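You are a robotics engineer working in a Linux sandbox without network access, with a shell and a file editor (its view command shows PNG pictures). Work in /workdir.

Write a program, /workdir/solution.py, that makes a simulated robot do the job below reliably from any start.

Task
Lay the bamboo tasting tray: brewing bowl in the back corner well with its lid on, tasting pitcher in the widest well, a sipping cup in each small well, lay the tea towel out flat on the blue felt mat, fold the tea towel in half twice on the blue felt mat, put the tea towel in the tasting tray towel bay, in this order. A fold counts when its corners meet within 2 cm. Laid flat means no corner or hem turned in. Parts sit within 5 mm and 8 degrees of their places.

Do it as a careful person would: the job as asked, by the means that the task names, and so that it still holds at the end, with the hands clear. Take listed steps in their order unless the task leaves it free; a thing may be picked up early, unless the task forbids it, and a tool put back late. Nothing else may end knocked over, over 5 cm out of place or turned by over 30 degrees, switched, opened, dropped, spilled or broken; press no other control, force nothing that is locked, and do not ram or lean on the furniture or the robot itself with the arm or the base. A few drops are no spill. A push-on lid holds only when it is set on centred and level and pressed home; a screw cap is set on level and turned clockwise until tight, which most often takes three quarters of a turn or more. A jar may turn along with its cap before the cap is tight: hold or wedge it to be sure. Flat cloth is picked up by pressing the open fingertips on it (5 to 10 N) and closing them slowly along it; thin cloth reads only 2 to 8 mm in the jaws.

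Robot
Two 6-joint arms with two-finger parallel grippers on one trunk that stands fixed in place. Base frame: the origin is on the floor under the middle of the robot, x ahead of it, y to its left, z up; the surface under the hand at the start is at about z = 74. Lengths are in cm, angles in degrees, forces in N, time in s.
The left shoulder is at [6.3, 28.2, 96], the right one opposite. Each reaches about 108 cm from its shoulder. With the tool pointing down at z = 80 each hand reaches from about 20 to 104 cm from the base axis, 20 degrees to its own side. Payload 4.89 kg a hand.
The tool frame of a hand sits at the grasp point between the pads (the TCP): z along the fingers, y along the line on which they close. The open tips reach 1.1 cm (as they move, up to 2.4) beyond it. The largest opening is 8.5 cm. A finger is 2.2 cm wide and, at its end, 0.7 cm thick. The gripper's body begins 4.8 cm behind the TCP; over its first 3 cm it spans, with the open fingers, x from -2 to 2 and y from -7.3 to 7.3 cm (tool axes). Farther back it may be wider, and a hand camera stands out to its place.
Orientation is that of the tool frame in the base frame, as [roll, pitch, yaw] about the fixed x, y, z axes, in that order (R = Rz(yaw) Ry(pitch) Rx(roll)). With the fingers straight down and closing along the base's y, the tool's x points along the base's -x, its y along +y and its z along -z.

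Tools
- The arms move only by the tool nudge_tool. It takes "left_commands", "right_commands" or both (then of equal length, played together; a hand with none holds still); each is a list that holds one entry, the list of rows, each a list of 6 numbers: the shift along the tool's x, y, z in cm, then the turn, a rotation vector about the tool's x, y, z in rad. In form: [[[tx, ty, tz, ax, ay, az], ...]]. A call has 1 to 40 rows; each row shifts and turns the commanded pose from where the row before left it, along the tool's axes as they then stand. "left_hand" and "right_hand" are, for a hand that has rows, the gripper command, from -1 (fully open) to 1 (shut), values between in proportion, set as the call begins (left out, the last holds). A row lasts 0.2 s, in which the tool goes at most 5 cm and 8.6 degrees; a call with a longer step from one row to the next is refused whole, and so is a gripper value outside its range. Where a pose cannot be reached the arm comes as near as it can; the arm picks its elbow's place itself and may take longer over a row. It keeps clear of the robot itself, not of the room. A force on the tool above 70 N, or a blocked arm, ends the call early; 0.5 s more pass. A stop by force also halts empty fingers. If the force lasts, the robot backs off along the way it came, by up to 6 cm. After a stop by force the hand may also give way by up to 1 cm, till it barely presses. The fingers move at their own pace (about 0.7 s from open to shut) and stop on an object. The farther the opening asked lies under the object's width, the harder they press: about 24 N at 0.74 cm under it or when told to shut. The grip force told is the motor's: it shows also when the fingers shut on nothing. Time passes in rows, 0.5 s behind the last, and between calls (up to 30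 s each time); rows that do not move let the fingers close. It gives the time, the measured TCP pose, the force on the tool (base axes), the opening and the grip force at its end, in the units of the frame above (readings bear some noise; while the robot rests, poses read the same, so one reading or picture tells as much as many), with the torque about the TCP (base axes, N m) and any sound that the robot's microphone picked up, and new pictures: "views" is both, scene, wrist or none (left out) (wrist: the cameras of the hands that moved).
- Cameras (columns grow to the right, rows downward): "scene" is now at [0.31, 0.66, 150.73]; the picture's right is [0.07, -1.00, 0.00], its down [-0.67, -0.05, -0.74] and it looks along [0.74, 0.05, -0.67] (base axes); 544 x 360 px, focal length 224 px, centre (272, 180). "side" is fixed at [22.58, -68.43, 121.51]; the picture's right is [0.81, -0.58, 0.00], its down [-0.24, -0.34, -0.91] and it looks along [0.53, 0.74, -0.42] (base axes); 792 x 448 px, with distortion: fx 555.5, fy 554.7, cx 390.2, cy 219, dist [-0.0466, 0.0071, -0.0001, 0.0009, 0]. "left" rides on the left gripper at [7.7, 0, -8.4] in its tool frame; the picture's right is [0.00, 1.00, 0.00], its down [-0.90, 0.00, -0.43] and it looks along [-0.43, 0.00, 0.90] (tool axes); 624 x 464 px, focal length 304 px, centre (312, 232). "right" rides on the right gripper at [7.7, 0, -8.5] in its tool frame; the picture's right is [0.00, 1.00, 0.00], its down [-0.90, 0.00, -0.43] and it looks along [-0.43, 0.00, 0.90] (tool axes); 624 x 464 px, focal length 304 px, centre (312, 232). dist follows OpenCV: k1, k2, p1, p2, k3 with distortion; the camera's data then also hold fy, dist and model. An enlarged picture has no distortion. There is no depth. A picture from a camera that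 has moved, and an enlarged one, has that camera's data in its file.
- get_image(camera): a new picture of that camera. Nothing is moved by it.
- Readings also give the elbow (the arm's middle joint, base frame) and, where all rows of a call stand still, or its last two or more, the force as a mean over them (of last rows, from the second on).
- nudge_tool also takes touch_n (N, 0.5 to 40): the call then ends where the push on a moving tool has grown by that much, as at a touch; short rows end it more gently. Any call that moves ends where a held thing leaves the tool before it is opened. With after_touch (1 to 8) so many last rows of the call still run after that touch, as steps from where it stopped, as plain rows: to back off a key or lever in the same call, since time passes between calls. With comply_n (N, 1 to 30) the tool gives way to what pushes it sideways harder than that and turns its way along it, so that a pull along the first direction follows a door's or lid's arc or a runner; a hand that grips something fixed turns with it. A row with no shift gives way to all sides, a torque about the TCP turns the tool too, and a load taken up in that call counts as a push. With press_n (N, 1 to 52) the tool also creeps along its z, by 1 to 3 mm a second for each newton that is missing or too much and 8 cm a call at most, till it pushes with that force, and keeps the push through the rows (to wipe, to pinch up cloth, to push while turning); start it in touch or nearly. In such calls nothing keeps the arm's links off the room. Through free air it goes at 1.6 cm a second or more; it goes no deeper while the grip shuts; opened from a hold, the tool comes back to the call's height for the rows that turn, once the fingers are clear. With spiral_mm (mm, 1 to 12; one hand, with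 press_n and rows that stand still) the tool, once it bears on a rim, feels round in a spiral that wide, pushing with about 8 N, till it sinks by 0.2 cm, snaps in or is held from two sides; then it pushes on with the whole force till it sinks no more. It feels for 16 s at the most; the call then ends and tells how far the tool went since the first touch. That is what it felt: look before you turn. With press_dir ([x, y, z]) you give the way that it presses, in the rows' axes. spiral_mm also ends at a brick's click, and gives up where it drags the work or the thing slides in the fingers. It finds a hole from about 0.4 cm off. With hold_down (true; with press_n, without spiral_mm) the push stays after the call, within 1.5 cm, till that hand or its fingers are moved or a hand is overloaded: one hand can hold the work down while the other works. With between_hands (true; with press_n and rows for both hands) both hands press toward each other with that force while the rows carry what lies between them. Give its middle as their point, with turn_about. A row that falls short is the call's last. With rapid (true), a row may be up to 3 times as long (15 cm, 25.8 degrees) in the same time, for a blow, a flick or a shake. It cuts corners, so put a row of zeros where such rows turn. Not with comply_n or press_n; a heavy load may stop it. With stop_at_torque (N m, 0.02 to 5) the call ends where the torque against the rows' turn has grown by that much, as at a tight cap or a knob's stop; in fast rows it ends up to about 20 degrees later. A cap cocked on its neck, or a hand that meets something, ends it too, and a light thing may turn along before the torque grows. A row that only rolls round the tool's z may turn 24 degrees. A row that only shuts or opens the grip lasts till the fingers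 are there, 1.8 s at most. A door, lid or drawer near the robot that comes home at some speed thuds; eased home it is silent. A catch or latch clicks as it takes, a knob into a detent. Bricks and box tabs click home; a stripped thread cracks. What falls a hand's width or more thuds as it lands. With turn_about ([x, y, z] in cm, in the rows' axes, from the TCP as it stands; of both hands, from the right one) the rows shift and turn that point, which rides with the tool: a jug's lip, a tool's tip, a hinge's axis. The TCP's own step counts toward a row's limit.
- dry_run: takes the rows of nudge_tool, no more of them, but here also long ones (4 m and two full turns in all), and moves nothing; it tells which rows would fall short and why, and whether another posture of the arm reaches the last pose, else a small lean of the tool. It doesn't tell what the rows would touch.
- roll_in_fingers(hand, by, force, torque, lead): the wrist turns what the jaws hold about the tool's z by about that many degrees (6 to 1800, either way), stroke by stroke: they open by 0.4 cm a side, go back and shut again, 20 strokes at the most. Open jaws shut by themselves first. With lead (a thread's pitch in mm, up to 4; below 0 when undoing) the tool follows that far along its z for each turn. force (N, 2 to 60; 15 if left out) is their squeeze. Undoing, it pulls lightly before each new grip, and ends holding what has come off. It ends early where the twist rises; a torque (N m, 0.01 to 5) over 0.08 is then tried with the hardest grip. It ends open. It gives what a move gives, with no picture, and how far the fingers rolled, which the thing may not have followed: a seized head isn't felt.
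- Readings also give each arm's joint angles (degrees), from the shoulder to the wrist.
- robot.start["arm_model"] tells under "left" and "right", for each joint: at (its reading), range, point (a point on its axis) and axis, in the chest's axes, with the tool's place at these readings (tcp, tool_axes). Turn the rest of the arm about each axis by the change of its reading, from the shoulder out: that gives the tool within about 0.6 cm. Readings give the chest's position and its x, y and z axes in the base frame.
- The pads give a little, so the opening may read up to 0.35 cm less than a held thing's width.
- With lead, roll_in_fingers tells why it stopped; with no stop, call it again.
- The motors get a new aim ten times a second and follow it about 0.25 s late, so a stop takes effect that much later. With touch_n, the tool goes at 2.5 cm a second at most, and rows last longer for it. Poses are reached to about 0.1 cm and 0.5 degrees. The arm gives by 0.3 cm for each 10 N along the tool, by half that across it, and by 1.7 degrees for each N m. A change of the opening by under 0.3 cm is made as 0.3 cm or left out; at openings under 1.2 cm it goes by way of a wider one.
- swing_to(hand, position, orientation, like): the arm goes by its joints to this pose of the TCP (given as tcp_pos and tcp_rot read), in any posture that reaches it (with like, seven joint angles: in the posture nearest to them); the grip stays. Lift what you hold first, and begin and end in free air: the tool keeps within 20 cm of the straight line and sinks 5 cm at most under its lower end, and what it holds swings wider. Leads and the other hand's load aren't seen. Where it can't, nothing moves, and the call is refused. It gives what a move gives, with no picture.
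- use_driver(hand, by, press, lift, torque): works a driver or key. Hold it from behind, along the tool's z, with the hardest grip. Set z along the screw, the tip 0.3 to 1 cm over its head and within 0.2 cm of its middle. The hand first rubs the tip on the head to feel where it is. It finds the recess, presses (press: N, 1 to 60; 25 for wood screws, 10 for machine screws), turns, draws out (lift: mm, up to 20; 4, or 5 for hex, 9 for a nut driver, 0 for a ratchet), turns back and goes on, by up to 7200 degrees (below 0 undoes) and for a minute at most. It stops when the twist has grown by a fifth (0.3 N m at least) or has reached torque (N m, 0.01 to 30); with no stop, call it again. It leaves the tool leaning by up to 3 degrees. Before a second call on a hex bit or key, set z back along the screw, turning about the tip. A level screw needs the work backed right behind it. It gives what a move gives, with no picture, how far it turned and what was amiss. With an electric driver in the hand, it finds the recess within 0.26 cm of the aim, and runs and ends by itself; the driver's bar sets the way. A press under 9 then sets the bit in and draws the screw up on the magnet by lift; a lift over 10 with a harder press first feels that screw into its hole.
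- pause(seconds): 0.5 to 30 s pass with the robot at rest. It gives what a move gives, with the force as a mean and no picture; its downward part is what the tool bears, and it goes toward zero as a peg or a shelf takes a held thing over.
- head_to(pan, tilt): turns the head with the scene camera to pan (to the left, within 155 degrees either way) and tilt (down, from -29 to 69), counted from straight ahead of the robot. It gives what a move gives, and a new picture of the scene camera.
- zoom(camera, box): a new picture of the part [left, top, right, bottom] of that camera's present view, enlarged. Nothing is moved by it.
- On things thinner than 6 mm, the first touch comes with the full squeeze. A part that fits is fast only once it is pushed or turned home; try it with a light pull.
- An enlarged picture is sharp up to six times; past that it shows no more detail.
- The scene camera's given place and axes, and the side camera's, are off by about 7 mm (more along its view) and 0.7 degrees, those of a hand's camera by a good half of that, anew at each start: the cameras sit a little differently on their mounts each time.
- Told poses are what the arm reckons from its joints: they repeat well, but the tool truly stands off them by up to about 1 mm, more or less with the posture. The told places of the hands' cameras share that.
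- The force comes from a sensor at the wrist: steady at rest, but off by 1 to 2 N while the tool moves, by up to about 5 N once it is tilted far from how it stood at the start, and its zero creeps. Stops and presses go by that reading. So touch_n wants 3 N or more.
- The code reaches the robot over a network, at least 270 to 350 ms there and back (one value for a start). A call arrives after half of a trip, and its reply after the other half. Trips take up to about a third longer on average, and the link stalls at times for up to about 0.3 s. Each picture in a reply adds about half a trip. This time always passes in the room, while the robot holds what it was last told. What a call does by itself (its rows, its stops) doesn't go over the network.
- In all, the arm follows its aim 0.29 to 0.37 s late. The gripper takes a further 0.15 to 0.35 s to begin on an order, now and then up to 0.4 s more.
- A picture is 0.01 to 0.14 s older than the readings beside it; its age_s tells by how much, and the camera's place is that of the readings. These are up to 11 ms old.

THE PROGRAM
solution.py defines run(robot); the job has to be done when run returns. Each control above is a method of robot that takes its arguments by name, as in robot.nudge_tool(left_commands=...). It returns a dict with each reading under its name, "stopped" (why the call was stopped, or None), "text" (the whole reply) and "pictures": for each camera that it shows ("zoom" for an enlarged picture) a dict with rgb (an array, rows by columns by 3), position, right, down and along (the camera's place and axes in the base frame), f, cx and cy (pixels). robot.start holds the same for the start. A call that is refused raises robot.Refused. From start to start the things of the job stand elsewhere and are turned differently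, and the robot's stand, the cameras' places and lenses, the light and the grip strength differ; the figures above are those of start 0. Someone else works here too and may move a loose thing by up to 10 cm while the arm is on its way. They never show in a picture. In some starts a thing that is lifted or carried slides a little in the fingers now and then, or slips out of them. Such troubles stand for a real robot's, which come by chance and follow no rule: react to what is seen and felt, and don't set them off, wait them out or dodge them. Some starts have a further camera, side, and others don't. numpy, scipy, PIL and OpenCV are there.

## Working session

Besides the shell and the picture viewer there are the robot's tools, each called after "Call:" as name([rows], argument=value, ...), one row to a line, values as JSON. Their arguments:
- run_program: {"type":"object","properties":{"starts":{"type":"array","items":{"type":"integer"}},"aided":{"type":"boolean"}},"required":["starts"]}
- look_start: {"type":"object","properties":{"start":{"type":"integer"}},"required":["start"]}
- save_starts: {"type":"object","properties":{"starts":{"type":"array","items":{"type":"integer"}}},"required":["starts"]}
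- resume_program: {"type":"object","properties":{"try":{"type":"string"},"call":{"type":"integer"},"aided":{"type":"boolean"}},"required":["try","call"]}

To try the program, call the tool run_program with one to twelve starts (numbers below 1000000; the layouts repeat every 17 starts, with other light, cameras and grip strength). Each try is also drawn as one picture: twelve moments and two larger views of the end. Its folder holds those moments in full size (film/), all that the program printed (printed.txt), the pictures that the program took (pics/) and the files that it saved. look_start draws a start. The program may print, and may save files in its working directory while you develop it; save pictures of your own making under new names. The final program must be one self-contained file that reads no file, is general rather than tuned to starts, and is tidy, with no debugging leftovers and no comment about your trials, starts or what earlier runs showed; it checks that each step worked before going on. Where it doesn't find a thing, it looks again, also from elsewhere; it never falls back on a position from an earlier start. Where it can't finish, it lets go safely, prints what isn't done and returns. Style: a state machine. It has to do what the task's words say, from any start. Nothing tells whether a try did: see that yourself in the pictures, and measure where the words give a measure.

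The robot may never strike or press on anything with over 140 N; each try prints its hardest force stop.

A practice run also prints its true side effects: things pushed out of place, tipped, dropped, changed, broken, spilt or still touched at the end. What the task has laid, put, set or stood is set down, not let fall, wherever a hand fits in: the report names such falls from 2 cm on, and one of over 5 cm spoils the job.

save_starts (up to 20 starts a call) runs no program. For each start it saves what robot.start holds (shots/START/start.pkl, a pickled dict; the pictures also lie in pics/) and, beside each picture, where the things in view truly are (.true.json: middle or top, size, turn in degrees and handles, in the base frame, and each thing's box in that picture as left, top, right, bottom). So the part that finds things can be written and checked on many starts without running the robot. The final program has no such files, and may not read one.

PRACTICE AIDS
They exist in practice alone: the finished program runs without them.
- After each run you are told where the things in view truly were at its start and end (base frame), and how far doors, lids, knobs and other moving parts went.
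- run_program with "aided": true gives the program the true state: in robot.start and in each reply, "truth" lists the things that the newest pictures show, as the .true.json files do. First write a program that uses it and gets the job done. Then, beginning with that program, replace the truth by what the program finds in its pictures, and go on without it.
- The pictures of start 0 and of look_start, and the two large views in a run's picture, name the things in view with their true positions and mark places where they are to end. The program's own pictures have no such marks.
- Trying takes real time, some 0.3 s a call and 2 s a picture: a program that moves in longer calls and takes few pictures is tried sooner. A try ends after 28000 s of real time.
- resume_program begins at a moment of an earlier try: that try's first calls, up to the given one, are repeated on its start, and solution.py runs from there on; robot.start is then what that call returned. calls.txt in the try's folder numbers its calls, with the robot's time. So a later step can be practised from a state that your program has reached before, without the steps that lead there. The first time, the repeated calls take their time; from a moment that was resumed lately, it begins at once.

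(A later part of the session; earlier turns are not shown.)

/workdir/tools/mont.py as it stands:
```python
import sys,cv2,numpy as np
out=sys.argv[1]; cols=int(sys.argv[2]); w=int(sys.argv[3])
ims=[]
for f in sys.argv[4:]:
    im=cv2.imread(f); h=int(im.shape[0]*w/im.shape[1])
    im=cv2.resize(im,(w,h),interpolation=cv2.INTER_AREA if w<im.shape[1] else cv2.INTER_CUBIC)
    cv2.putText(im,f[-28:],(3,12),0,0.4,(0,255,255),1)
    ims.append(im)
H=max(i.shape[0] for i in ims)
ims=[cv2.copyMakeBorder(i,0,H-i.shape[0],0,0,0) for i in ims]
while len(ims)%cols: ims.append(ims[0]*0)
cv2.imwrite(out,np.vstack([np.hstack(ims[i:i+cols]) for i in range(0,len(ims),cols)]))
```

Call:
run_program(starts=[17,18,19,20,21,22,23,24,25,26,27,28], aided=true)

```text
start 17: the program ran to its end; ended at 391 s after 190 calls; force stops 0; side effects: none; picture: runs/042_start17/film.png
truly, at the start (base frame, cm): bamboo tasting tray middle [73.7, 30.3, 75.1], turned -91.0 degrees; brewing bowl middle [91.9, 48.8, 76.4], turned -7.0 degrees; tasting pitcher middle [90.9, 25.2, 76.4], turned -3.0 degrees; sipping cup middle [91.5, 16.2, 75.4], turned 2.0 degrees; sipping cup middle [104.1, 18.1, 75.4], turned -13.0 degrees; brewing bowl lid middle [96.8, 34.3, 75.3], turned 4.0 degrees; tea towel middle [77.4, -31.9, 75.4], its own corners [[80.0, -33.5, 74.1], [85.5, -37.3, 74.1], [72.6, -39.1, 74.1], [66.9, -22.2, 74.7]], 37% lying open; blue felt mat top [81.0, -5.5, 74.4], turned -90.0 degrees; tasting tray towel bay top [73.6, 23.5, 74.6], turned -91.0 degrees
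truly, at the end (base frame, cm): bamboo tasting tray middle [73.6, 30.2, 75.1], turned -91.0 degrees; brewing bowl middle [91.9, 48.8, 76.4], turned -7.0 degrees; tasting pitcher middle [90.9, 25.2, 76.4], turned -3.0 degrees; sipping cup middle [91.5, 16.2, 75.4], turned 2.0 degrees; sipping cup middle [104.1, 18.1, 75.4], turned -13.0 degrees; brewing bowl lid middle [96.8, 34.3, 75.3], turned 4.0 degrees; tea towel middle [73.2, 24.3, 75.0], its own corners [[66.4, 18.3, 75.5], [66.5, 17.9, 75.2], [66.5, 17.8, 74.9], [67.6, 18.8, 74.9]], 26% lying open; blue felt mat top [81.0, -5.5, 74.4], turned -90.0 degrees; tasting tray towel bay top [73.4, 23.4, 74.6], turned -91.0 degrees

start 18: the program ran to its end; ended at 423 s after 194 calls; force stops 0; side effects: none; picture: runs/042_start18/film.png
truly, at the start (base frame, cm): bamboo tasting tray middle [72.2, 36.6, 75.1], turned -86.0 degrees; brewing bowl middle [93.8, 48.5, 76.4], turned 17.0 degrees; tasting pitcher middle [94.2, 27.5, 76.4], turned -7.0 degrees; sipping cup middle [89.0, 16.7, 75.4], turned 9.0 degrees; sipping cup middle [104.8, 15.4, 75.4], turned -21.0 degrees; brewing bowl lid middle [96.0, 35.7, 75.3], turned 3.0 degrees; tea towel middle [77.4, -31.9, 75.4], its own corners [[80.0, -33.5, 74.1], [85.5, -37.3, 74.1], [72.6, -39.1, 74.1], [66.9, -22.2, 74.7]], 37% lying open; blue felt mat top [81.0, -5.5, 74.4], turned -90.0 degrees; tasting tray towel bay top [72.7, 29.8, 74.6], turned -86.0 degrees
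truly, at the end (base frame, cm): bamboo tasting tray middle [72.1, 36.6, 75.1], turned -86.0 degrees; brewing bowl middle [93.8, 48.5, 76.4], turned 17.0 degrees; tasting pitcher middle [94.2, 27.5, 76.4], turned -7.0 degrees; sipping cup middle [89.0, 16.7, 75.4], turned 9.0 degrees; sipping cup middle [104.8, 15.4, 75.4], turned -21.0 degrees; brewing bowl lid middle [96.0, 35.7, 75.3], turned 3.0 degrees; tea towel middle [72.5, 30.1, 75.0], its own corners [[66.3, 23.0, 75.3], [65.9, 23.2, 75.1], [66.1, 23.3, 74.9], [66.4, 23.2, 74.7]], 26% lying open; blue felt mat top [81.0, -5.5, 74.4], turned -90.0 degrees; tasting tray towel bay top [72.6, 29.8, 74.6], turned -86.0 degrees

start 19: the program ran to its end; ended at 405 s after 194 calls; force stops 0; side effects: none; picture: runs/042_start19/film.png
truly, at the start (base frame, cm): bamboo tasting tray middle [74.0, 32.7, 75.1], turned -86.0 degrees; brewing bowl middle [93.2, 45.3, 76.4], turned 11.0 degrees; tasting pitcher middle [94.6, 27.7, 76.4], turned -10.0 degrees; sipping cup middle [90.8, 19.5, 75.4], turned -14.0 degrees; sipping cup middle [101.0, 17.4, 75.4], turned 21.0 degrees; brewing bowl lid middle [96.8, 35.9, 75.3], turned 2.0 degrees; tea towel middle [77.4, -31.9, 75.4], its own corners [[80.0, -33.5, 74.1], [85.5, -37.3, 74.1], [72.6, -39.1, 74.1], [66.9, -22.2, 74.7]], 37% lying open; blue felt mat top [81.0, -5.5, 74.4], turned -90.0 degrees; tasting tray towel bay top [74.4, 25.9, 74.6], turned -86.0 degrees; bamboo size sign middle [74.0, -56.0, 80.9], turned -85.0 degrees; folded green t-shirt middle [74.3, -55.7, 77.1], turned -89.0 degrees; folded green t-shirt middle [75.4, -56.4, 75.0], turned -91.0 degrees
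truly, at the end (base frame, cm): bamboo tasting tray middle [74.0, 32.7, 75.1], turned -86.0 degrees; brewing bowl middle [93.2, 45.3, 76.4], turned 11.0 degrees; tasting pitcher middle [94.6, 27.7, 76.4], turned -10.0 degrees; sipping cup middle [90.8, 19.5, 75.4], turned -14.0 degrees; sipping cup middle [101.0, 17.4, 75.4], turned 21.0 degrees; brewing bowl lid middle [96.8, 35.9, 75.3], turned 2.0 degrees; tea towel middle [74.4, 25.9, 75.0], its own corners [[67.7, 19.1, 74.9], [68.1, 19.2, 74.7], [67.9, 19.5, 75.2], [67.0, 19.6, 75.0]], 26% lying open; blue felt mat top [81.0, -5.5, 74.4], turned -90.0 degrees; tasting tray towel bay top [74.4, 25.9, 74.6], turned -86.0 degrees

start 20: the program ran to its end; ended at 394 s after 192 calls; force stops 0; side effects: none; picture: runs/042_start20/film.png
truly, at the start (base frame, cm): bamboo tasting tray middle [72.8, 36.4, 75.1], turned -96.0 degrees; brewing bowl middle [94.2, 49.5, 76.4], turned -22.0 degrees; tasting pitcher middle [92.6, 27.2, 76.4], turned -4.0 degrees; sipping cup middle [91.0, 15.9, 75.4], turned 3.0 degrees; sipping cup middle [103.6, 7.7, 75.4], turned -34.0 degrees; brewing bowl lid middle [95.3, 38.0, 75.3], turned -14.0 degrees; tea towel middle [77.4, -31.9, 75.4], its own corners [[80.0, -33.5, 74.1], [85.5, -37.3, 74.1], [72.6, -39.1, 74.1], [66.9, -22.2, 74.7]], 37% lying open; blue felt mat top [81.0, -5.5, 74.4], turned -90.0 degrees; tasting tray towel bay top [72.1, 29.6, 74.6], turned -96.0 degrees; bamboo size sign middle [74.0, -56.0, 80.9], turned -85.0 degrees; folded green t-shirt middle [74.3, -55.7, 77.1], turned -89.0 degrees; folded green t-shirt middle [75.4, -56.4, 75.0], turned -91.0 degrees
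truly, at the end (base frame, cm): bamboo tasting tray middle [72.8, 36.4, 75.1], turned -96.0 degrees; brewing bowl middle [94.2, 49.5, 76.4], turned -22.0 degrees; tasting pitcher middle [92.6, 27.2, 76.4], turned -4.0 degrees; sipping cup middle [91.0, 15.9, 75.4], turned 3.0 degrees; sipping cup middle [103.6, 7.7, 75.4], turned -34.0 degrees; brewing bowl lid middle [95.3, 38.0, 75.3], turned -14.0 degrees; tea towel middle [72.1, 29.6, 75.0], its own corners [[64.5, 24.1, 75.1], [63.9, 24.4, 75.1], [64.4, 24.3, 74.9], [64.6, 24.3, 74.7]], 26% lying open; blue felt mat top [81.0, -5.5, 74.4], turned -90.0 degrees; tasting tray towel bay top [72.1, 29.6, 74.6], turned -96.0 degrees

start 21: the program ran to its end; ended at 328 s after 161 calls; force stops 0; side effects: none; picture: runs/042_start21/film.png
truly, at the start (base frame, cm): bamboo tasting tray middle [71.6, 35.5, 75.1], turned -88.0 degrees; brewing bowl middle [101.4, 36.8, 76.4], turned -3.0 degrees; tasting pitcher middle [87.8, 26.3, 76.4], turned 12.0 degrees; sipping cup middle [91.0, 16.3, 75.4], turned 5.0 degrees; sipping cup middle [96.4, 24.9, 75.4], turned -22.0 degrees; brewing bowl lid middle [91.4, 40.0, 75.3], turned 3.0 degrees; tea towel middle [77.4, -31.9, 75.4], its own corners [[80.0, -33.5, 74.1], [85.5, -37.3, 74.1], [72.6, -39.1, 74.1], [66.9, -22.2, 74.7]], 37% lying open; blue felt mat top [81.0, -5.5, 74.4], turned -90.0 degrees; tasting tray towel bay top [71.8, 28.7, 74.6], turned -88.0 degrees
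truly, at the end (base frame, cm): bamboo tasting tray middle [71.6, 35.5, 75.1], turned -88.0 degrees; brewing bowl middle [101.4, 36.8, 76.4], turned -3.0 degrees; tasting pitcher middle [87.8, 26.3, 76.4], turned 12.0 degrees; sipping cup middle [91.0, 16.3, 75.4], turned 5.0 degrees; sipping cup middle [96.4, 24.9, 75.4], turned -22.0 degrees; brewing bowl lid middle [91.4, 40.0, 75.3], turned 3.0 degrees; tea towel middle [71.4, 29.0, 75.0], its own corners [[65.4, 21.8, 75.0], [65.5, 21.9, 74.9], [65.2, 21.8, 74.7], [66.3, 21.7, 75.2]], 26% lying open; blue felt mat top [81.0, -5.5, 74.4], turned -90.0 degrees; tasting tray towel bay top [71.8, 28.7, 74.6], turned -88.0 degrees

start 22: the program ran to its end; ended at 416 s after 196 calls; force stops 0; side effects: none; picture: runs/042_start22/film.png
truly, at the start (base frame, cm): bamboo tasting tray middle [73.3, 36.4, 75.1], turned -94.0 degrees; brewing bowl middle [97.3, 47.7, 76.4], turned 16.0 degrees; tasting pitcher middle [94.0, 28.0, 76.4], turned 0.0 degrees; sipping cup middle [91.6, 17.1, 75.4], turned 4.0 degrees; sipping cup middle [100.4, 19.0, 75.4], turned 5.0 degrees; brewing bowl lid middle [97.5, 35.9, 75.3], turned 3.0 degrees; tea towel middle [77.4, -31.9, 75.4], its own corners [[80.0, -33.5, 74.1], [85.5, -37.3, 74.1], [72.6, -39.1, 74.1], [66.9, -22.2, 74.7]], 37% lying open; blue felt mat top [81.0, -5.5, 74.4], turned -90.0 degrees; tasting tray towel bay top [72.8, 29.6, 74.6], turned -94.0 degrees
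truly, at the end (base frame, cm): bamboo tasting tray middle [73.2, 36.3, 75.1], turned -95.0 degrees; brewing bowl middle [97.3, 47.7, 76.4], turned 16.0 degrees; tasting pitcher middle [94.0, 28.0, 76.4], turned 0.0 degrees; sipping cup middle [91.6, 17.1, 75.4], turned 4.0 degrees; sipping cup middle [100.4, 19.0, 75.4], turned 5.0 degrees; brewing bowl lid middle [97.5, 35.9, 75.3], turned 3.0 degrees; tea towel middle [72.6, 29.7, 75.0], its own corners [[65.2, 24.0, 74.9], [65.5, 24.0, 74.7], [64.9, 24.0, 75.1], [64.6, 24.2, 75.1]], 26% lying open; blue felt mat top [81.0, -5.5, 74.4], turned -90.0 degrees; tasting tray towel bay top [72.7, 29.5, 74.6], turned -95.0 degrees

start 23: the program ran to its end; ended at 343 s after 172 calls; force stops 0; side effects: none; picture: runs/042_start23/film.png
truly, at the start (base frame, cm): bamboo tasting tray middle [72.8, 34.3, 75.1], turned -91.0 degrees; brewing bowl middle [97.0, 44.5, 76.4], turned -24.0 degrees; tasting pitcher middle [93.6, 26.7, 76.4], turned 4.0 degrees; sipping cup middle [89.1, 18.6, 75.4], turned -23.0 degrees; sipping cup middle [103.5, 18.4, 75.4], turned -5.0 degrees; brewing bowl lid middle [95.8, 35.2, 75.3], turned 4.0 degrees; tea towel middle [77.4, -31.9, 75.4], its own corners [[80.0, -33.5, 74.1], [85.5, -37.3, 74.1], [72.6, -39.1, 74.1], [66.9, -22.2, 74.7]], 37% lying open; blue felt mat top [81.0, -5.5, 74.4], turned -90.0 degrees; tasting tray towel bay top [72.6, 27.5, 74.6], turned -91.0 degrees
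truly, at the end (base frame, cm): bamboo tasting tray middle [72.8, 34.3, 75.1], turned -91.0 degrees; brewing bowl middle [97.0, 44.5, 76.4], turned -24.0 degrees; tasting pitcher middle [93.6, 26.7, 76.4], turned 4.0 degrees; sipping cup middle [89.1, 18.6, 75.4], turned -23.0 degrees; sipping cup middle [103.5, 18.4, 75.4], turned -5.0 degrees; brewing bowl lid middle [95.8, 35.2, 75.3], turned 4.0 degrees; tea towel middle [72.7, 28.0, 75.1], its own corners [[66.4, 21.0, 75.1], [66.9, 20.7, 75.1], [66.8, 20.6, 74.7], [67.2, 20.9, 75.5]], 25% lying open; blue felt mat top [81.0, -5.5, 74.4], turned -90.0 degrees; tasting tray towel bay top [72.6, 27.5, 74.6], turned -91.0 degrees

start 24: the program ran to its end; ended at 242 s after 111 calls; force stops 0; side effects: none; picture: runs/042_start24/film.png
truly, at the start (base frame, cm): bamboo tasting tray middle [74.0, 35.4, 75.1], turned -88.0 degrees; brewing bowl middle [92.3, 44.0, 76.4], turned 4.0 degrees; tasting pitcher middle [91.5, 27.5, 76.4], turned -6.0 degrees; sipping cup middle [90.3, 15.4, 75.4], turned -2.0 degrees; sipping cup middle [104.9, 16.1, 75.4], turned 22.0 degrees; brewing bowl lid middle [94.0, 35.7, 75.3], turned -6.0 degrees; tea towel middle [77.4, -31.9, 75.4], its own corners [[80.0, -33.5, 74.1], [85.5, -37.3, 74.1], [72.6, -39.1, 74.1], [66.9, -22.2, 74.7]], 37% lying open; blue felt mat top [81.0, -5.5, 74.4], turned -90.0 degrees; tasting tray towel bay top [74.2, 28.6, 74.6], turned -88.0 degrees; bamboo size sign middle [74.0, -56.0, 80.9], turned -85.0 degrees; folded green t-shirt middle [74.3, -55.7, 77.1], turned -89.0 degrees
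truly, at the end (base frame, cm): bamboo tasting tray middle [74.0, 35.4, 75.1], turned -88.0 degrees; brewing bowl middle [92.3, 44.0, 76.4], turned 4.0 degrees; tasting pitcher middle [91.5, 27.5, 76.4], turned -6.0 degrees; sipping cup middle [90.3, 15.4, 75.4], turned -2.0 degrees; sipping cup middle [104.9, 16.1, 75.4], turned 22.0 degrees; brewing bowl lid middle [94.0, 35.7, 75.3], turned -6.0 degrees; tea towel middle [80.4, -4.6, 74.7], its own corners [[65.6, -18.0, 74.9], [66.2, 8.5, 74.5], [95.3, 8.7, 74.5], [91.2, -15.6, 78.5]], 95% lying open; blue felt mat top [81.0, -5.5, 74.4], turned -90.0 degrees; tasting tray towel bay top [74.2, 28.6, 74.6], turned -88.0 degrees

start 25: the program ran to its end; ended at 370 s after 181 calls; force stops 0; side effects: none; picture: runs/042_start25/film.png
truly, at the start (base frame, cm): bamboo tasting tray middle [74.0, 32.0, 75.1], turned -90.0 degrees; brewing bowl middle [96.0, 47.1, 76.4], turned -3.0 degrees; tasting pitcher middle [91.9, 27.1, 76.4], turned -2.0 degrees; sipping cup middle [91.3, 14.8, 75.4], turned -3.0 degrees; sipping cup middle [100.4, 12.9, 75.4], turned 26.0 degrees; brewing bowl lid middle [92.5, 35.7, 75.3], turned 27.0 degrees; tea towel middle [77.4, -31.9, 75.4], its own corners [[80.0, -33.5, 74.1], [85.5, -37.3, 74.1], [72.6, -39.1, 74.1], [66.9, -22.2, 74.7]], 37% lying open; blue felt mat top [81.0, -5.5, 74.4], turned -90.0 degrees; tasting tray towel bay top [74.0, 25.2, 74.6], turned -90.0 degrees; bamboo size sign middle [74.0, -56.0, 80.9], turned -85.0 degrees
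truly, at the end (base frame, cm): bamboo tasting tray middle [74.0, 32.0, 75.1], turned -90.0 degrees; brewing bowl middle [96.0, 47.1, 76.4], turned -3.0 degrees; tasting pitcher middle [91.9, 27.1, 76.4], turned -2.0 degrees; sipping cup middle [91.3, 14.8, 75.4], turned -3.0 degrees; sipping cup middle [100.4, 12.9, 75.4], turned 26.0 degrees; brewing bowl lid middle [92.5, 35.7, 75.3], turned 27.0 degrees; tea towel middle [74.4, 25.2, 75.1], its own corners [[67.3, 18.5, 75.0], [67.8, 18.8, 74.8], [67.7, 18.9, 74.7], [67.9, 18.6, 75.2]], 25% lying open; blue felt mat top [81.0, -5.5, 74.4], turned -90.0 degrees; tasting tray towel bay top [74.0, 25.2, 74.6], turned -90.0 degrees

start 26: the program ran to its end; ended at 390 s after 188 calls; force stops 0; side effects: none; picture: runs/042_start26/film.png
truly, at the start (base frame, cm): bamboo tasting tray middle [74.6, 33.8, 75.1], turned -89.0 degrees; brewing bowl middle [97.5, 47.7, 76.4], turned -1.0 degrees; tasting pitcher middle [94.3, 27.3, 76.4], turned -4.0 degrees; sipping cup middle [91.3, 14.4, 75.4], turned -11.0 degrees; sipping cup middle [101.4, 19.7, 75.4], turned -2.0 degrees; brewing bowl lid middle [91.2, 39.7, 75.3], turned 1.0 degrees; tea towel middle [77.4, -31.9, 75.4], its own corners [[80.0, -33.5, 74.1], [85.5, -37.3, 74.1], [72.6, -39.1, 74.1], [66.9, -22.2, 74.7]], 37% lying open; blue felt mat top [81.0, -5.5, 74.4], turned -90.0 degrees; tasting tray towel bay top [74.7, 27.0, 74.6], turned -89.0 degrees; bamboo size sign middle [74.0, -56.0, 80.9], turned -85.0 degrees; folded green t-shirt middle [74.3, -55.7, 77.1], turned -89.0 degrees; folded green t-shirt middle [75.4, -56.4, 75.0], turned -91.0 degrees
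truly, at the end (base frame, cm): bamboo tasting tray middle [74.6, 33.8, 75.1], turned -89.0 degrees; brewing bowl middle [97.5, 47.7, 76.4], turned -1.0 degrees; tasting pitcher middle [94.3, 27.3, 76.4], turned -4.0 degrees; sipping cup middle [91.3, 14.4, 75.4], turned -11.0 degrees; sipping cup middle [101.4, 19.7, 75.4], turned -2.0 degrees; brewing bowl lid middle [91.2, 39.7, 75.3], turned 1.0 degrees; tea towel middle [74.7, 26.6, 75.0], its own corners [[67.1, 21.0, 75.2], [66.8, 21.0, 75.0], [66.8, 21.4, 74.8], [67.8, 20.8, 74.7]], 26% lying open; blue felt mat top [81.0, -5.5, 74.4], turned -90.0 degrees; tasting tray towel bay top [74.7, 27.0, 74.6], turned -89.0 degrees

start 27: the program ran to its end; ended at 406 s after 192 calls; force stops 0; side effects: none; picture: runs/042_start27/film.png
truly, at the start (base frame, cm): bamboo tasting tray middle [72.3, 32.0, 75.1], turned -94.0 degrees; brewing bowl middle [94.5, 45.7, 76.4], turned 5.0 degrees; tasting pitcher middle [90.5, 24.4, 76.4], turned -9.0 degrees; sipping cup middle [89.6, 16.9, 75.4], turned -2.0 degrees; sipping cup middle [99.0, 15.8, 75.4], turned 11.0 degrees; brewing bowl lid middle [96.7, 35.4, 75.3], turned -15.0 degrees; tea towel middle [77.4, -31.9, 75.4], its own corners [[80.0, -33.5, 74.1], [85.5, -37.3, 74.1], [72.6, -39.1, 74.1], [66.9, -22.2, 74.7]], 37% lying open; blue felt mat top [81.0, -5.5, 74.4], turned -90.0 degrees; tasting tray towel bay top [71.8, 25.2, 74.6], turned -94.0 degrees
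truly, at the end (base frame, cm): bamboo tasting tray middle [72.2, 32.0, 75.1], turned -94.0 degrees; brewing bowl middle [94.5, 45.7, 76.4], turned 5.0 degrees; tasting pitcher middle [90.5, 24.4, 76.4], turned -9.0 degrees; sipping cup middle [89.6, 16.9, 75.4], turned -2.0 degrees; sipping cup middle [99.0, 15.8, 75.4], turned 11.0 degrees; brewing bowl lid middle [96.7, 35.4, 75.3], turned -15.0 degrees; tea towel middle [71.6, 25.3, 75.0], its own corners [[64.4, 19.3, 75.2], [64.1, 19.3, 75.0], [63.6, 20.0, 74.9], [64.2, 19.5, 74.7]], 26% lying open; blue felt mat top [81.0, -5.5, 74.4], turned -90.0 degrees; tasting tray towel bay top [71.7, 25.2, 74.6], turned -94.0 degrees

start 28: the program ran to its end; ended at 404 s after 194 calls; force stops 0; side effects: none; picture: runs/042_start28/film.png
truly, at the start (base frame, cm): bamboo tasting tray middle [73.4, 36.6, 75.1], turned -89.0 degrees; brewing bowl middle [98.4, 43.9, 76.4], turned 2.0 degrees; tasting pitcher middle [94.1, 27.2, 76.4], turned -5.0 degrees; sipping cup middle [90.1, 15.4, 75.4], turned -16.0 degrees; sipping cup middle [102.1, 9.8, 75.4], turned -13.0 degrees; brewing bowl lid middle [90.5, 35.5, 75.3], turned 1.0 degrees; tea towel middle [77.4, -31.9, 75.4], its own corners [[80.0, -33.5, 74.1], [85.5, -37.3, 74.1], [72.6, -39.1, 74.1], [66.9, -22.2, 74.7]], 37% lying open; blue felt mat top [81.0, -5.5, 74.4], turned -90.0 degrees; tasting tray towel bay top [73.6, 29.8, 74.6], turned -89.0 degrees; bamboo size sign middle [74.0, -56.0, 80.9], turned -85.0 degrees
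truly, at the end (base frame, cm): bamboo tasting tray middle [73.4, 36.5, 75.1], turned -89.0 degrees; brewing bowl middle [98.4, 43.9, 76.4], turned 2.0 degrees; tasting pitcher middle [94.1, 27.2, 76.4], turned -5.0 degrees; sipping cup middle [90.1, 15.4, 75.4], turned -16.0 degrees; sipping cup middle [102.1, 9.8, 75.4], turned -13.0 degrees; brewing bowl lid middle [90.5, 35.5, 75.3], turned 1.0 degrees; tea towel middle [73.8, 30.5, 75.1], its own corners [[67.7, 23.4, 75.2], [67.3, 23.3, 75.0], [67.2, 23.9, 74.9], [67.7, 23.6, 74.7]], 26% lying open; blue felt mat top [81.0, -5.5, 74.4], turned -90.0 degrees; tasting tray towel bay top [73.5, 29.7, 74.6], turned -89.0 degrees
```

```bash
cd /workdir; python3 tools/s.py 042 | sed 's/slide_([^)]*)//; s/fold_a([^)]*)//' | cut -c1-420; f=""; for s in 17 20 24 26 27; do f="$f $(ls runs/042_start$s/v_*.png | sed -n '2,3p')"; done;  python3 tools/mont.py out/m.png 5 340 $f
```

```text
17: Vtwice spread(805 z5.3) fold_o(797 z5.6)  o3.1,3.1  c[0.24,0.24] push_s(15.3x13.7 .98 g1.8) o3.3,2.4 push_s(14.6x14.0 .95 g1.7) o3.7,3.5 stow_s(13.8x14.0 .93 g1.6) c[0.41,0.43] inspec(15.2x13.8 .96 g1.5) <Done.>
18: Vtwice spread(806 z5.2) fold_o(782 z5.6)  o3.3,2.9  c[0.27,0.27] push_s(15.5x13.8 .98 g1.2) o2.6,2.2 push_s(15.0x14.2 .96 g1.2) o3.2,3.3 stow_s(14.5x14.0 .97 g1.2) c[0.43,0.43] inspec(15.2x13.6 .98 g0.6) <Done.>
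19: Vtwice spread(787 z5.9) fold_o(805 z5.2)  o3.0,2.7  c[0.23,0.23] push_s(15.5x13.8 .98 g1.4) o2.2,3.2 push_s(14.9x13.8 .97 g1.5) o2.8,3.6 stow_s(14.7x14.0 .96 g1.5) c[0.39,0.39] inspec(15.4x13.6 .97 g1.2) <Done.>
20: Vtwice spread(780 z6.2) fold_o(788 z5.4)  o3.2,2.9  c[0.25,0.25] push_s(15.6x13.8 .98 g0.9) o1.4,2.2 push_s(15.1x14.0 .97 g1.1) o3.2,3.7 stow_s(14.5x13.9 .97 g1.1) c[0.4,0.4] inspec(15.4x13.6 .97 g0.8) <Done.>
21: Vonce fold_o(806 z5.2)  o3.5,3.1  c[0.24,0.29] push_s(14.1x14.8 .98 g0.7) o4.4,4.0 stow_s(11.5x14.9 .95 g1.0) c[0.4,0.43] inspec(14.1x14.4 .97 g1.2) <Done.>
22: Vtwice spread(789 z5.7) fold_o(795 z5.5)  o3.0,2.6  c[0.23,0.26] push_s(15.5x13.8 .99 g1.1) o2.0,2.4 push_s(14.9x13.9 .97 g1.1) o3.5,3.9 stow_s(13.8x14.2 .95 g1.0) c[0.4,0.43] inspec(15.4x13.7 .97 g1.0) <Done.>
23: Vonce fold_o(794 z5.2)  o3.5,3.2  c[0.25,0.28] push_s(14.1x14.8 .98 g0.9) o2.7,2.1 push_s(13.1x14.9 .97 g1.1) o3.6,3.8 stow_s(12.2x15.1 .95 g1.0) c[0.4,0.4] inspec(13.6x15.0 .97 g0.9) <Done.>
24: Vtwice spread(806 z5.3) spread(777 z6.1) spread(767 z8.5) <Not done: lay the towel out flat on the mat; fold the towel in h>
25: Vtwice spread(802 z5.2) <spread_towel: no free way for the arm> fold_o(803 z5.2)  o3.5,3.2  c[0.23,0.23] push_s(14.3x14.6 .99 g0.9) o2.4,2.5 push_s(13.5x14.8 .98 g1.0) o3.9,3.9 stow_s(12.1x14.8 .96 g1.2) c[0.39,0.39] inspec(14.0x14.5 .97 g0.6) <Done.>
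26: Vtwice spread(793 z5.3) fold_o(793 z5.4)  o3.2,2.9  c[0.24,0.24] push_s(15.5x13.8 .98 g1.8) o2.7,4.1 stow_s(14.7x14.1 .94 g1.7) c[0.35,0.4] inspec(15.6x13.5 .97 g1.2) <Done.>
27: Vtwice spread(804 z5.3) fold_o(778 z5.8)  o3.1,2.8  c[0.29,0.24] push_s(15.5x13.7 .98 g1.3) o1.6,2.6 push_s(15.1x13.9 .96 g1.1) o2.9,3.2 stow_s(14.7x14.1 .95 g1.1) c[0.4,0.43] inspec(15.3x13.6 .98 g1.1) <Done.>
28: Vtwice spread(792 z5.5) fold_o(790 z5.6)  o3.1,3.0  c[0.23,0.23] push_s(15.4x13.8 .99 g0.8) o3.3,1.3 push_s(14.9x13.9 .96 g1.0) o4.1,3.6 stow_s(13.9x14.2 .92 g0.9) c[0.39,0.39] inspec(15.2x13.6 .98 g0.8) <Done.>
```

View /workdir/out/m.png

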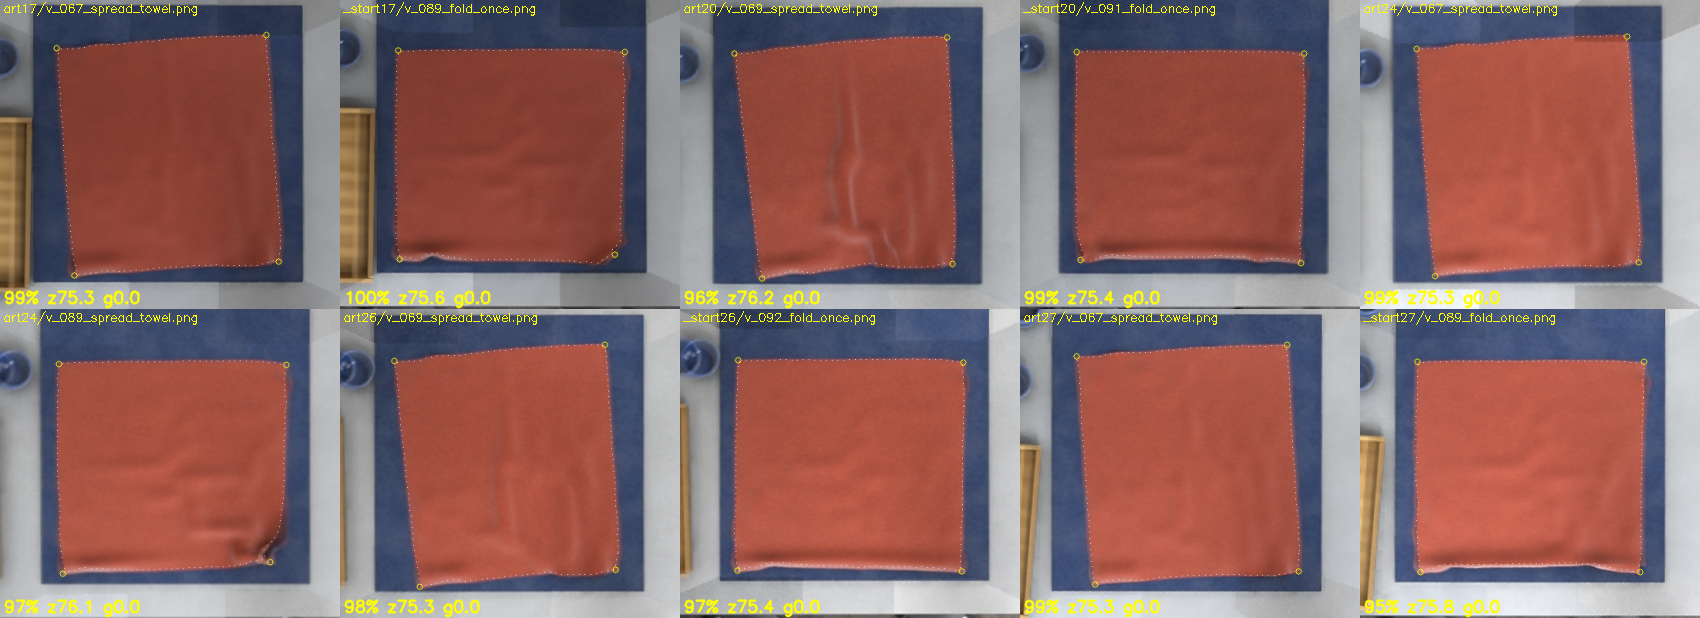

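```bash
cd /workdir; grep -B12 -A6 "PRINT spread_towel" runs/042_start25/log.txt | grep -v "tw \[" | cut -c1-210; cat src/p2_mat.py src/p4_serve.py
```

```text
  [64 t=126.8 301s n=3 {'press_n': 10}] l [66.98, 4.28, 77.15] F[-2.7, 4.0, 11.0] w=0.0 g=16.8 r [67.1, -15.59, 77.1] F[-2.3, -3.0, 11.3] w=0.0 g=25.0 
  [65 t=128.5 306s n=4 ] l [66.93, 4.22, 81.65] F[-0.3, 0.1, -0.7] w=0.0 g=16.5 r [67.1, -15.5, 81.55] F[0.4, 0.3, -1.3] w=0.0 g=25.5 
  [66 t=130.9 309s n=7 ] l [79.04, 5.4, 103.38] F[-0.6, -0.3, -0.4] w=8.51 g=0.0 r [79.02, -16.58, 103.43] F[-0.2, -0.1, 0.1] w=8.51 g=0.1 
  [67 pic left]
  [68 pic right]
LOOK 68 spread_towel area 802 [79.69 -5.72] 3.9 [29.98 27.27] fill 0.98 True max 0 0.99 75.2 {} [[93.4, 8.9, 74.5], [95.1, -18.4, 74.5], [65.8, -19.9, 74.5], [63.8, 6.5, 74.5]]
  [69 t=135.6 317s n=11 ] r [63.95, -38.04, 101.98] F[-0.3, 0.2, 0.1] w=8.51 g=0.0 
  [70 t=138.8 320s n=11 ] l [64.1, 38.1, 101.88] F[-0.8, -0.5, -0.3] w=8.51 g=0.0 
  [71 t=143.4 326s n=14 ] l [68.74, -19.05, 81.47] F[-0.2, 0.6, 0.0] w=3.61 g=0.1 
PRINT spread_towel: no free way for the arm
  [72 t=145.7 329s n=2 ] l [68.7, -19.07, 88.88] F[-0.1, -0.5, -0.6] w=3.61 g=0.2 
  [73 t=147.6 331s n=1 ] l [68.7, -19.07, 88.87] F[0.1, -0.3, -0.5] w=8.51 g=0.1 
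  [74 t=151.1 336s n=12 ] l [77.92, 5.26, 103.39] F[-0.2, -0.5, 0.1] w=8.51 g=0.0 r [77.82, -16.72, 103.4] F[-0.4, -0.5, 0.2] w=8.51 g=0.1 
  [75 pic left]
  [76 pic right]
LOOK 76 fold_once area 803 [79.72 -5.68] 3.6 [29.91 27.35] fill 0.98 True max 0 0.99 75.2 {} [[93.4, 8.9, 74.5], [95.1, -18.4, 74.5], [65.8, -19.9, 74.5], [63.8, 6.5, 74.5]]
# ---------------------------------------------------------------- the mat and the cameras

def largest(mask):
    """The largest connected part of a mask."""
    labels, count = ndimage.label(mask)
    return labels == 1 + np.argmax(np.bincount(labels.ravel(), minlength=2)[1:]) if count else labels > 0


def mat_outline(view):
    """Pixels on the mat's edge, where it borders on the bare table."""
    mat = ndimage.binary_fill_holes(largest(ndimage.binary_opening(view.coloured(BLUE) * view.clear > 0, iterations=2)))
    if mat.sum() < 2000:
        return np.zeros((0, 2))
    light = cv2.GaussianBlur(view.rgb[..., 0], (0, 0), 0.8)
    dark, bright = ndimage.minimum_filter(light, 9), ndimage.maximum_filter(light, 9)
    rim = ndimage.binary_dilation(mat, iterations=3) & ~ndimage.binary_erosion(mat, iterations=3)
    hidden = (view.clear == 0) | (view.coloured(RED) + view.coloured(BAMBOO) > 0)
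    rim &= (bright > 1.6 * dark) & ~ndimage.binary_dilation(hidden, iterations=5, border_value=1)
    level = light - (dark + bright) / 2
    points = []
    for step in np.eye(2, dtype=int):
        following = np.roll(level, -step[::-1], (0, 1))
        rows, columns = np.nonzero(rim & (level * following < 0))
        share = level[rows, columns] / (level - following)[rows, columns]
        points.append(np.column_stack([columns, rows]) + 0.5 + share[:, None] * step)
    return np.vstack(points)


def calibrate(views, near):
    """A camera's mounting error and the mat, from the mat's outline in views with different headings."""
    outlines = [mat_outline(view)[::3] for view in views]
    guess = rough_place(views, BLUE, MAT_Z, Rect(near, 0.0, np.full(2, 60.0)), 7.0)
    if guess is None or min(map(len, outlines)) < 50:
        return None

    def misses(p):
        """The outline's distances from the rectangle, as angles of view."""
        mat = Rect(p[6:8], p[8], p[9:])
        moved = [view.shifted(p) for view in views]
        return np.concatenate([mat.outside(view.on_plane(pixels, MAT_Z)) / (view.position[2] - MAT_Z)
                               for view, pixels in zip(moved, outlines)])

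    def cost(p, tolerance):
        fit = tolerance * np.tanh(misses(p) / tolerance)
        return np.r_[fit / 0.0007 * np.sqrt(8 * len(views) / len(fit)), p[:3] / 0.5, p[3:6] / 0.007]

    p = np.r_[np.zeros(6), guess.centre, guess.yaw, guess.size]
    for tolerance in (0.03, 0.01, 0.003):
        p = least_squares(cost, p, args=(tolerance,), x_scale="jac").x
    if np.percentile(np.abs(misses(p)), 60) > 0.003:
        return None
    return p[:6], Rect(p[6:8], p[8], p[9:])


def table_edge(views, start, way):
    """The x or y at which the light table top ends, going that way from a place."""
    line = start + np.multiply.outer(np.arange(0, 40, 0.1), way)
    points = lifted(line[:, None] + np.multiply.outer(np.linspace(-15, 15, 61), way[::-1]), TABLE_Z)
    slopes = np.ma.hstack([np.ma.masked_where(
        cv2.erode(view.sample(view.clear, points), np.ones((15, 1))) < 0.99,
        ndimage.gaussian_filter1d(np.log(view.sample(view.rgb, points).mean(-1) + 0.05), 2, 0, order=1))
        for view in views])
    fall = -np.ma.median(slopes, 1).filled(0) * (slopes.count(1) > 20)
    if fall.max() < 0.015:
        raise Trouble("the table's edge is not to be seen")
    return line[np.argmax(fall)] @ np.abs(way)


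# ---------------------------------------------------------------- taking and setting down tea things

@dataclass
class Grip:
    """How the tool stands to a thing's foot: its yaw, and its lean about the closing line."""
    kind: Kind
    yaw: float
    lean: float

    @property
    def opening(self):
        return min(self.kind.grip_width + 1.8, MAX_OPENING)

    def pose(self, foot):
        """The pads' lowest corner goes the thing's bite below its top; a steep lean stops short, to reach far."""
        rotation = tool_down(self.yaw, self.lean)
        sine, cosine = np.sin(np.radians(self.lean)), np.cos(np.radians(self.lean))
        aside = 0.7 * sine
        depth = (self.kind.bite - (1.1 - abs(aside)) * abs(sine)) / cosine
        short = 0.09 * (self.kind.bite - 0.8) * max(abs(self.lean) - 30, 0) * unit(lifted(rotation[:, 2], 0.0))
        top = foot + self.kind.height * UP - short
        return top + rotation @ (-aside, 0, depth - tip_reach(self.kind.grip_width)), rotation


def raised(pose, by):
    return pose[0] + by * UP, pose[1]


class Table:
    """What is known of the things on the table, and the planning of grips among them."""

    def __init__(self, body, mat):
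        self.body, self.mat = body, mat
        self.tray = None
        self.things = []

    def clearance(self, points, but):
        return min([tray_clearance(self.tray, points), points[:, 2].min() - TABLE_Z + 0.5]
                   + [thing.clearance(points) for thing in self.things if not any(thing is other for other in but)])

    def grip_cost(self, grip, foot, but):
        """Infinite where the arm cannot come down on the place; else lower the more room it has."""
        pose = grip.pose(foot)
        arm_room = min(self.body.room({"left": raised(pose, by)}) for by in (0.0, HOVER))
        if arm_room < 0.8:
            return np.inf
        finger_room = min(self.clearance(gripper_points(*pose, opening), but)
                          for opening in (grip.opening, grip.kind.grip_width))
        if finger_room < 0.15:
            return np.inf
        return 60 * max(1.0 - finger_room, 0) + 10 * max(2.5 - arm_room, 0) + 0.02 * abs(grip.yaw + 60)

    def best_release(self, grip, goal, but, turn_by):
        """The cost and the grip for setting a held thing down, turned by the wanted angle if it can be."""
        wanted = grip.yaw + (turn_by or 0.0)
        options = [replace(grip, yaw=wrap(wanted + more)) for more in range(0, 360, 15)]
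        return min(((self.grip_cost(option, goal, but)
                     + abs(wrap(option.yaw - wanted)) * (0.02 if turn_by is None else 2.0), option)
                    for option in options), key=lambda pair: pair[0])

    def plan_grip(self, thing, goal, but, turn_by):
        """The grip that suits both the thing's place and its goal best, with as little lean as may be."""
        best, least = None, np.inf
        for lean in sorted(range(-45, 46, 5), key=abs):
            lean_cost = abs(lean) * (1.0 if thing.kind is LID else 0.4)
            if lean_cost > least:
                break
            grips = [Grip(thing.kind, yaw, lean) for yaw in range(-180, 180, 15 if lean < 45 else 5)]
            for cost, grip in sorted(((self.grip_cost(grip, thing.foot, [thing]) + lean_cost, grip)
                                      for grip in grips), key=lambda pair: pair[0])[:1 if turn_by is None else 8]:
                if cost < least:
                    cost += self.best_release(grip, goal, but, turn_by)[0]
                    best, least = (grip, cost) if cost < least else (best, least)
        return best

    def free_spot(self, thing):
        """The nearest level place for the thing that has room all round and lies within easy reach."""
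        spots = Patch(self.mat.centre + (0, 20), 26.0, 1.0).points.reshape(-1, 2)
        good = ((np.abs(self.mat.outside(spots)) > 4) & (self.tray.outside(spots) > 7)
                & (spots[:, 0] > self.mat.centre[0] - 10) & (spots[:, 1] < self.mat.centre[1] + 45)
                & (np.linalg.norm(spots - self.body.arm["left"].base[:2], axis=1) < 93))
        for other in self.things:
            good &= np.linalg.norm(spots - other.foot[:2], axis=1) > 9
        spot = min(spots[good], key=lambda spot: dist(spot, thing.foot[:2]))
        return lifted(spot, MAT_Z if self.mat.outside(spot) < 0 else TABLE_Z)

    def carry_path(self, grip, foot, release, goal, but):
        """The lowest way from foot to above goal that is clear even if the thing slides down the fingers."""
        along = lifted(goal - foot, 0.0)
        share = max(0.5, 1 - 9 / max(np.linalg.norm(along), 1))
        yaws = [np.degrees(self.body.arm["left"].blendable(*end)[3]) for end in (grip.pose(foot), release.pose(goal))]
        between = replace(grip, yaw=np.interp(share, (0, 1), yaws))
        outline = lifted(grip.kind.radius * direction(np.arange(0, 360, 30)).T, 0.9 - grip.kind.bite)
        offset = grip.pose(np.zeros(3))
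        lowest = max(RIM_Z + 0.2 + grip.kind.bite, foot[2] + 1.5)
        for low, detour in product(lowest + np.arange(10), (0, -7, 7, -14, 14)):
            via, high = foot + share * along + detour * np.cross(UP, unit(along)), max(low, goal[2] + 1.5)
            path = [grip.pose(lifted(foot, low)), *(between.pose(lifted(via, z)) for z in sorted({low, high})),
                    release.pose(lifted(goal, high))]
            poses = [step["left"] for step in self.body.steps({"left": path[1:]}, 1.5, {"left": path[0]})]
            points = np.vstack([np.vstack([gripper_points(position, rotation, grip.kind.grip_width),
                                           position - rotation @ offset[1].T @ offset[0] + outline])
                                for position, rotation in poses])
            at_ends = [self.clearance(np.vstack([gripper_points(*pose, grip.kind.grip_width), place + outline]), but)
                       for pose, place in ((path[0], lifted(foot, low)), (path[-1], lifted(goal, high)))]
            if (self.clearance(points, but) > max(min(1.2, min(at_ends) - 0.1), 0.1)
                    and self.body.is_free({"left": path[1:]}, {"left": path[0]})):
                return path
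        raise Trouble(f"no way to carry the {grip.kind.name}")
```

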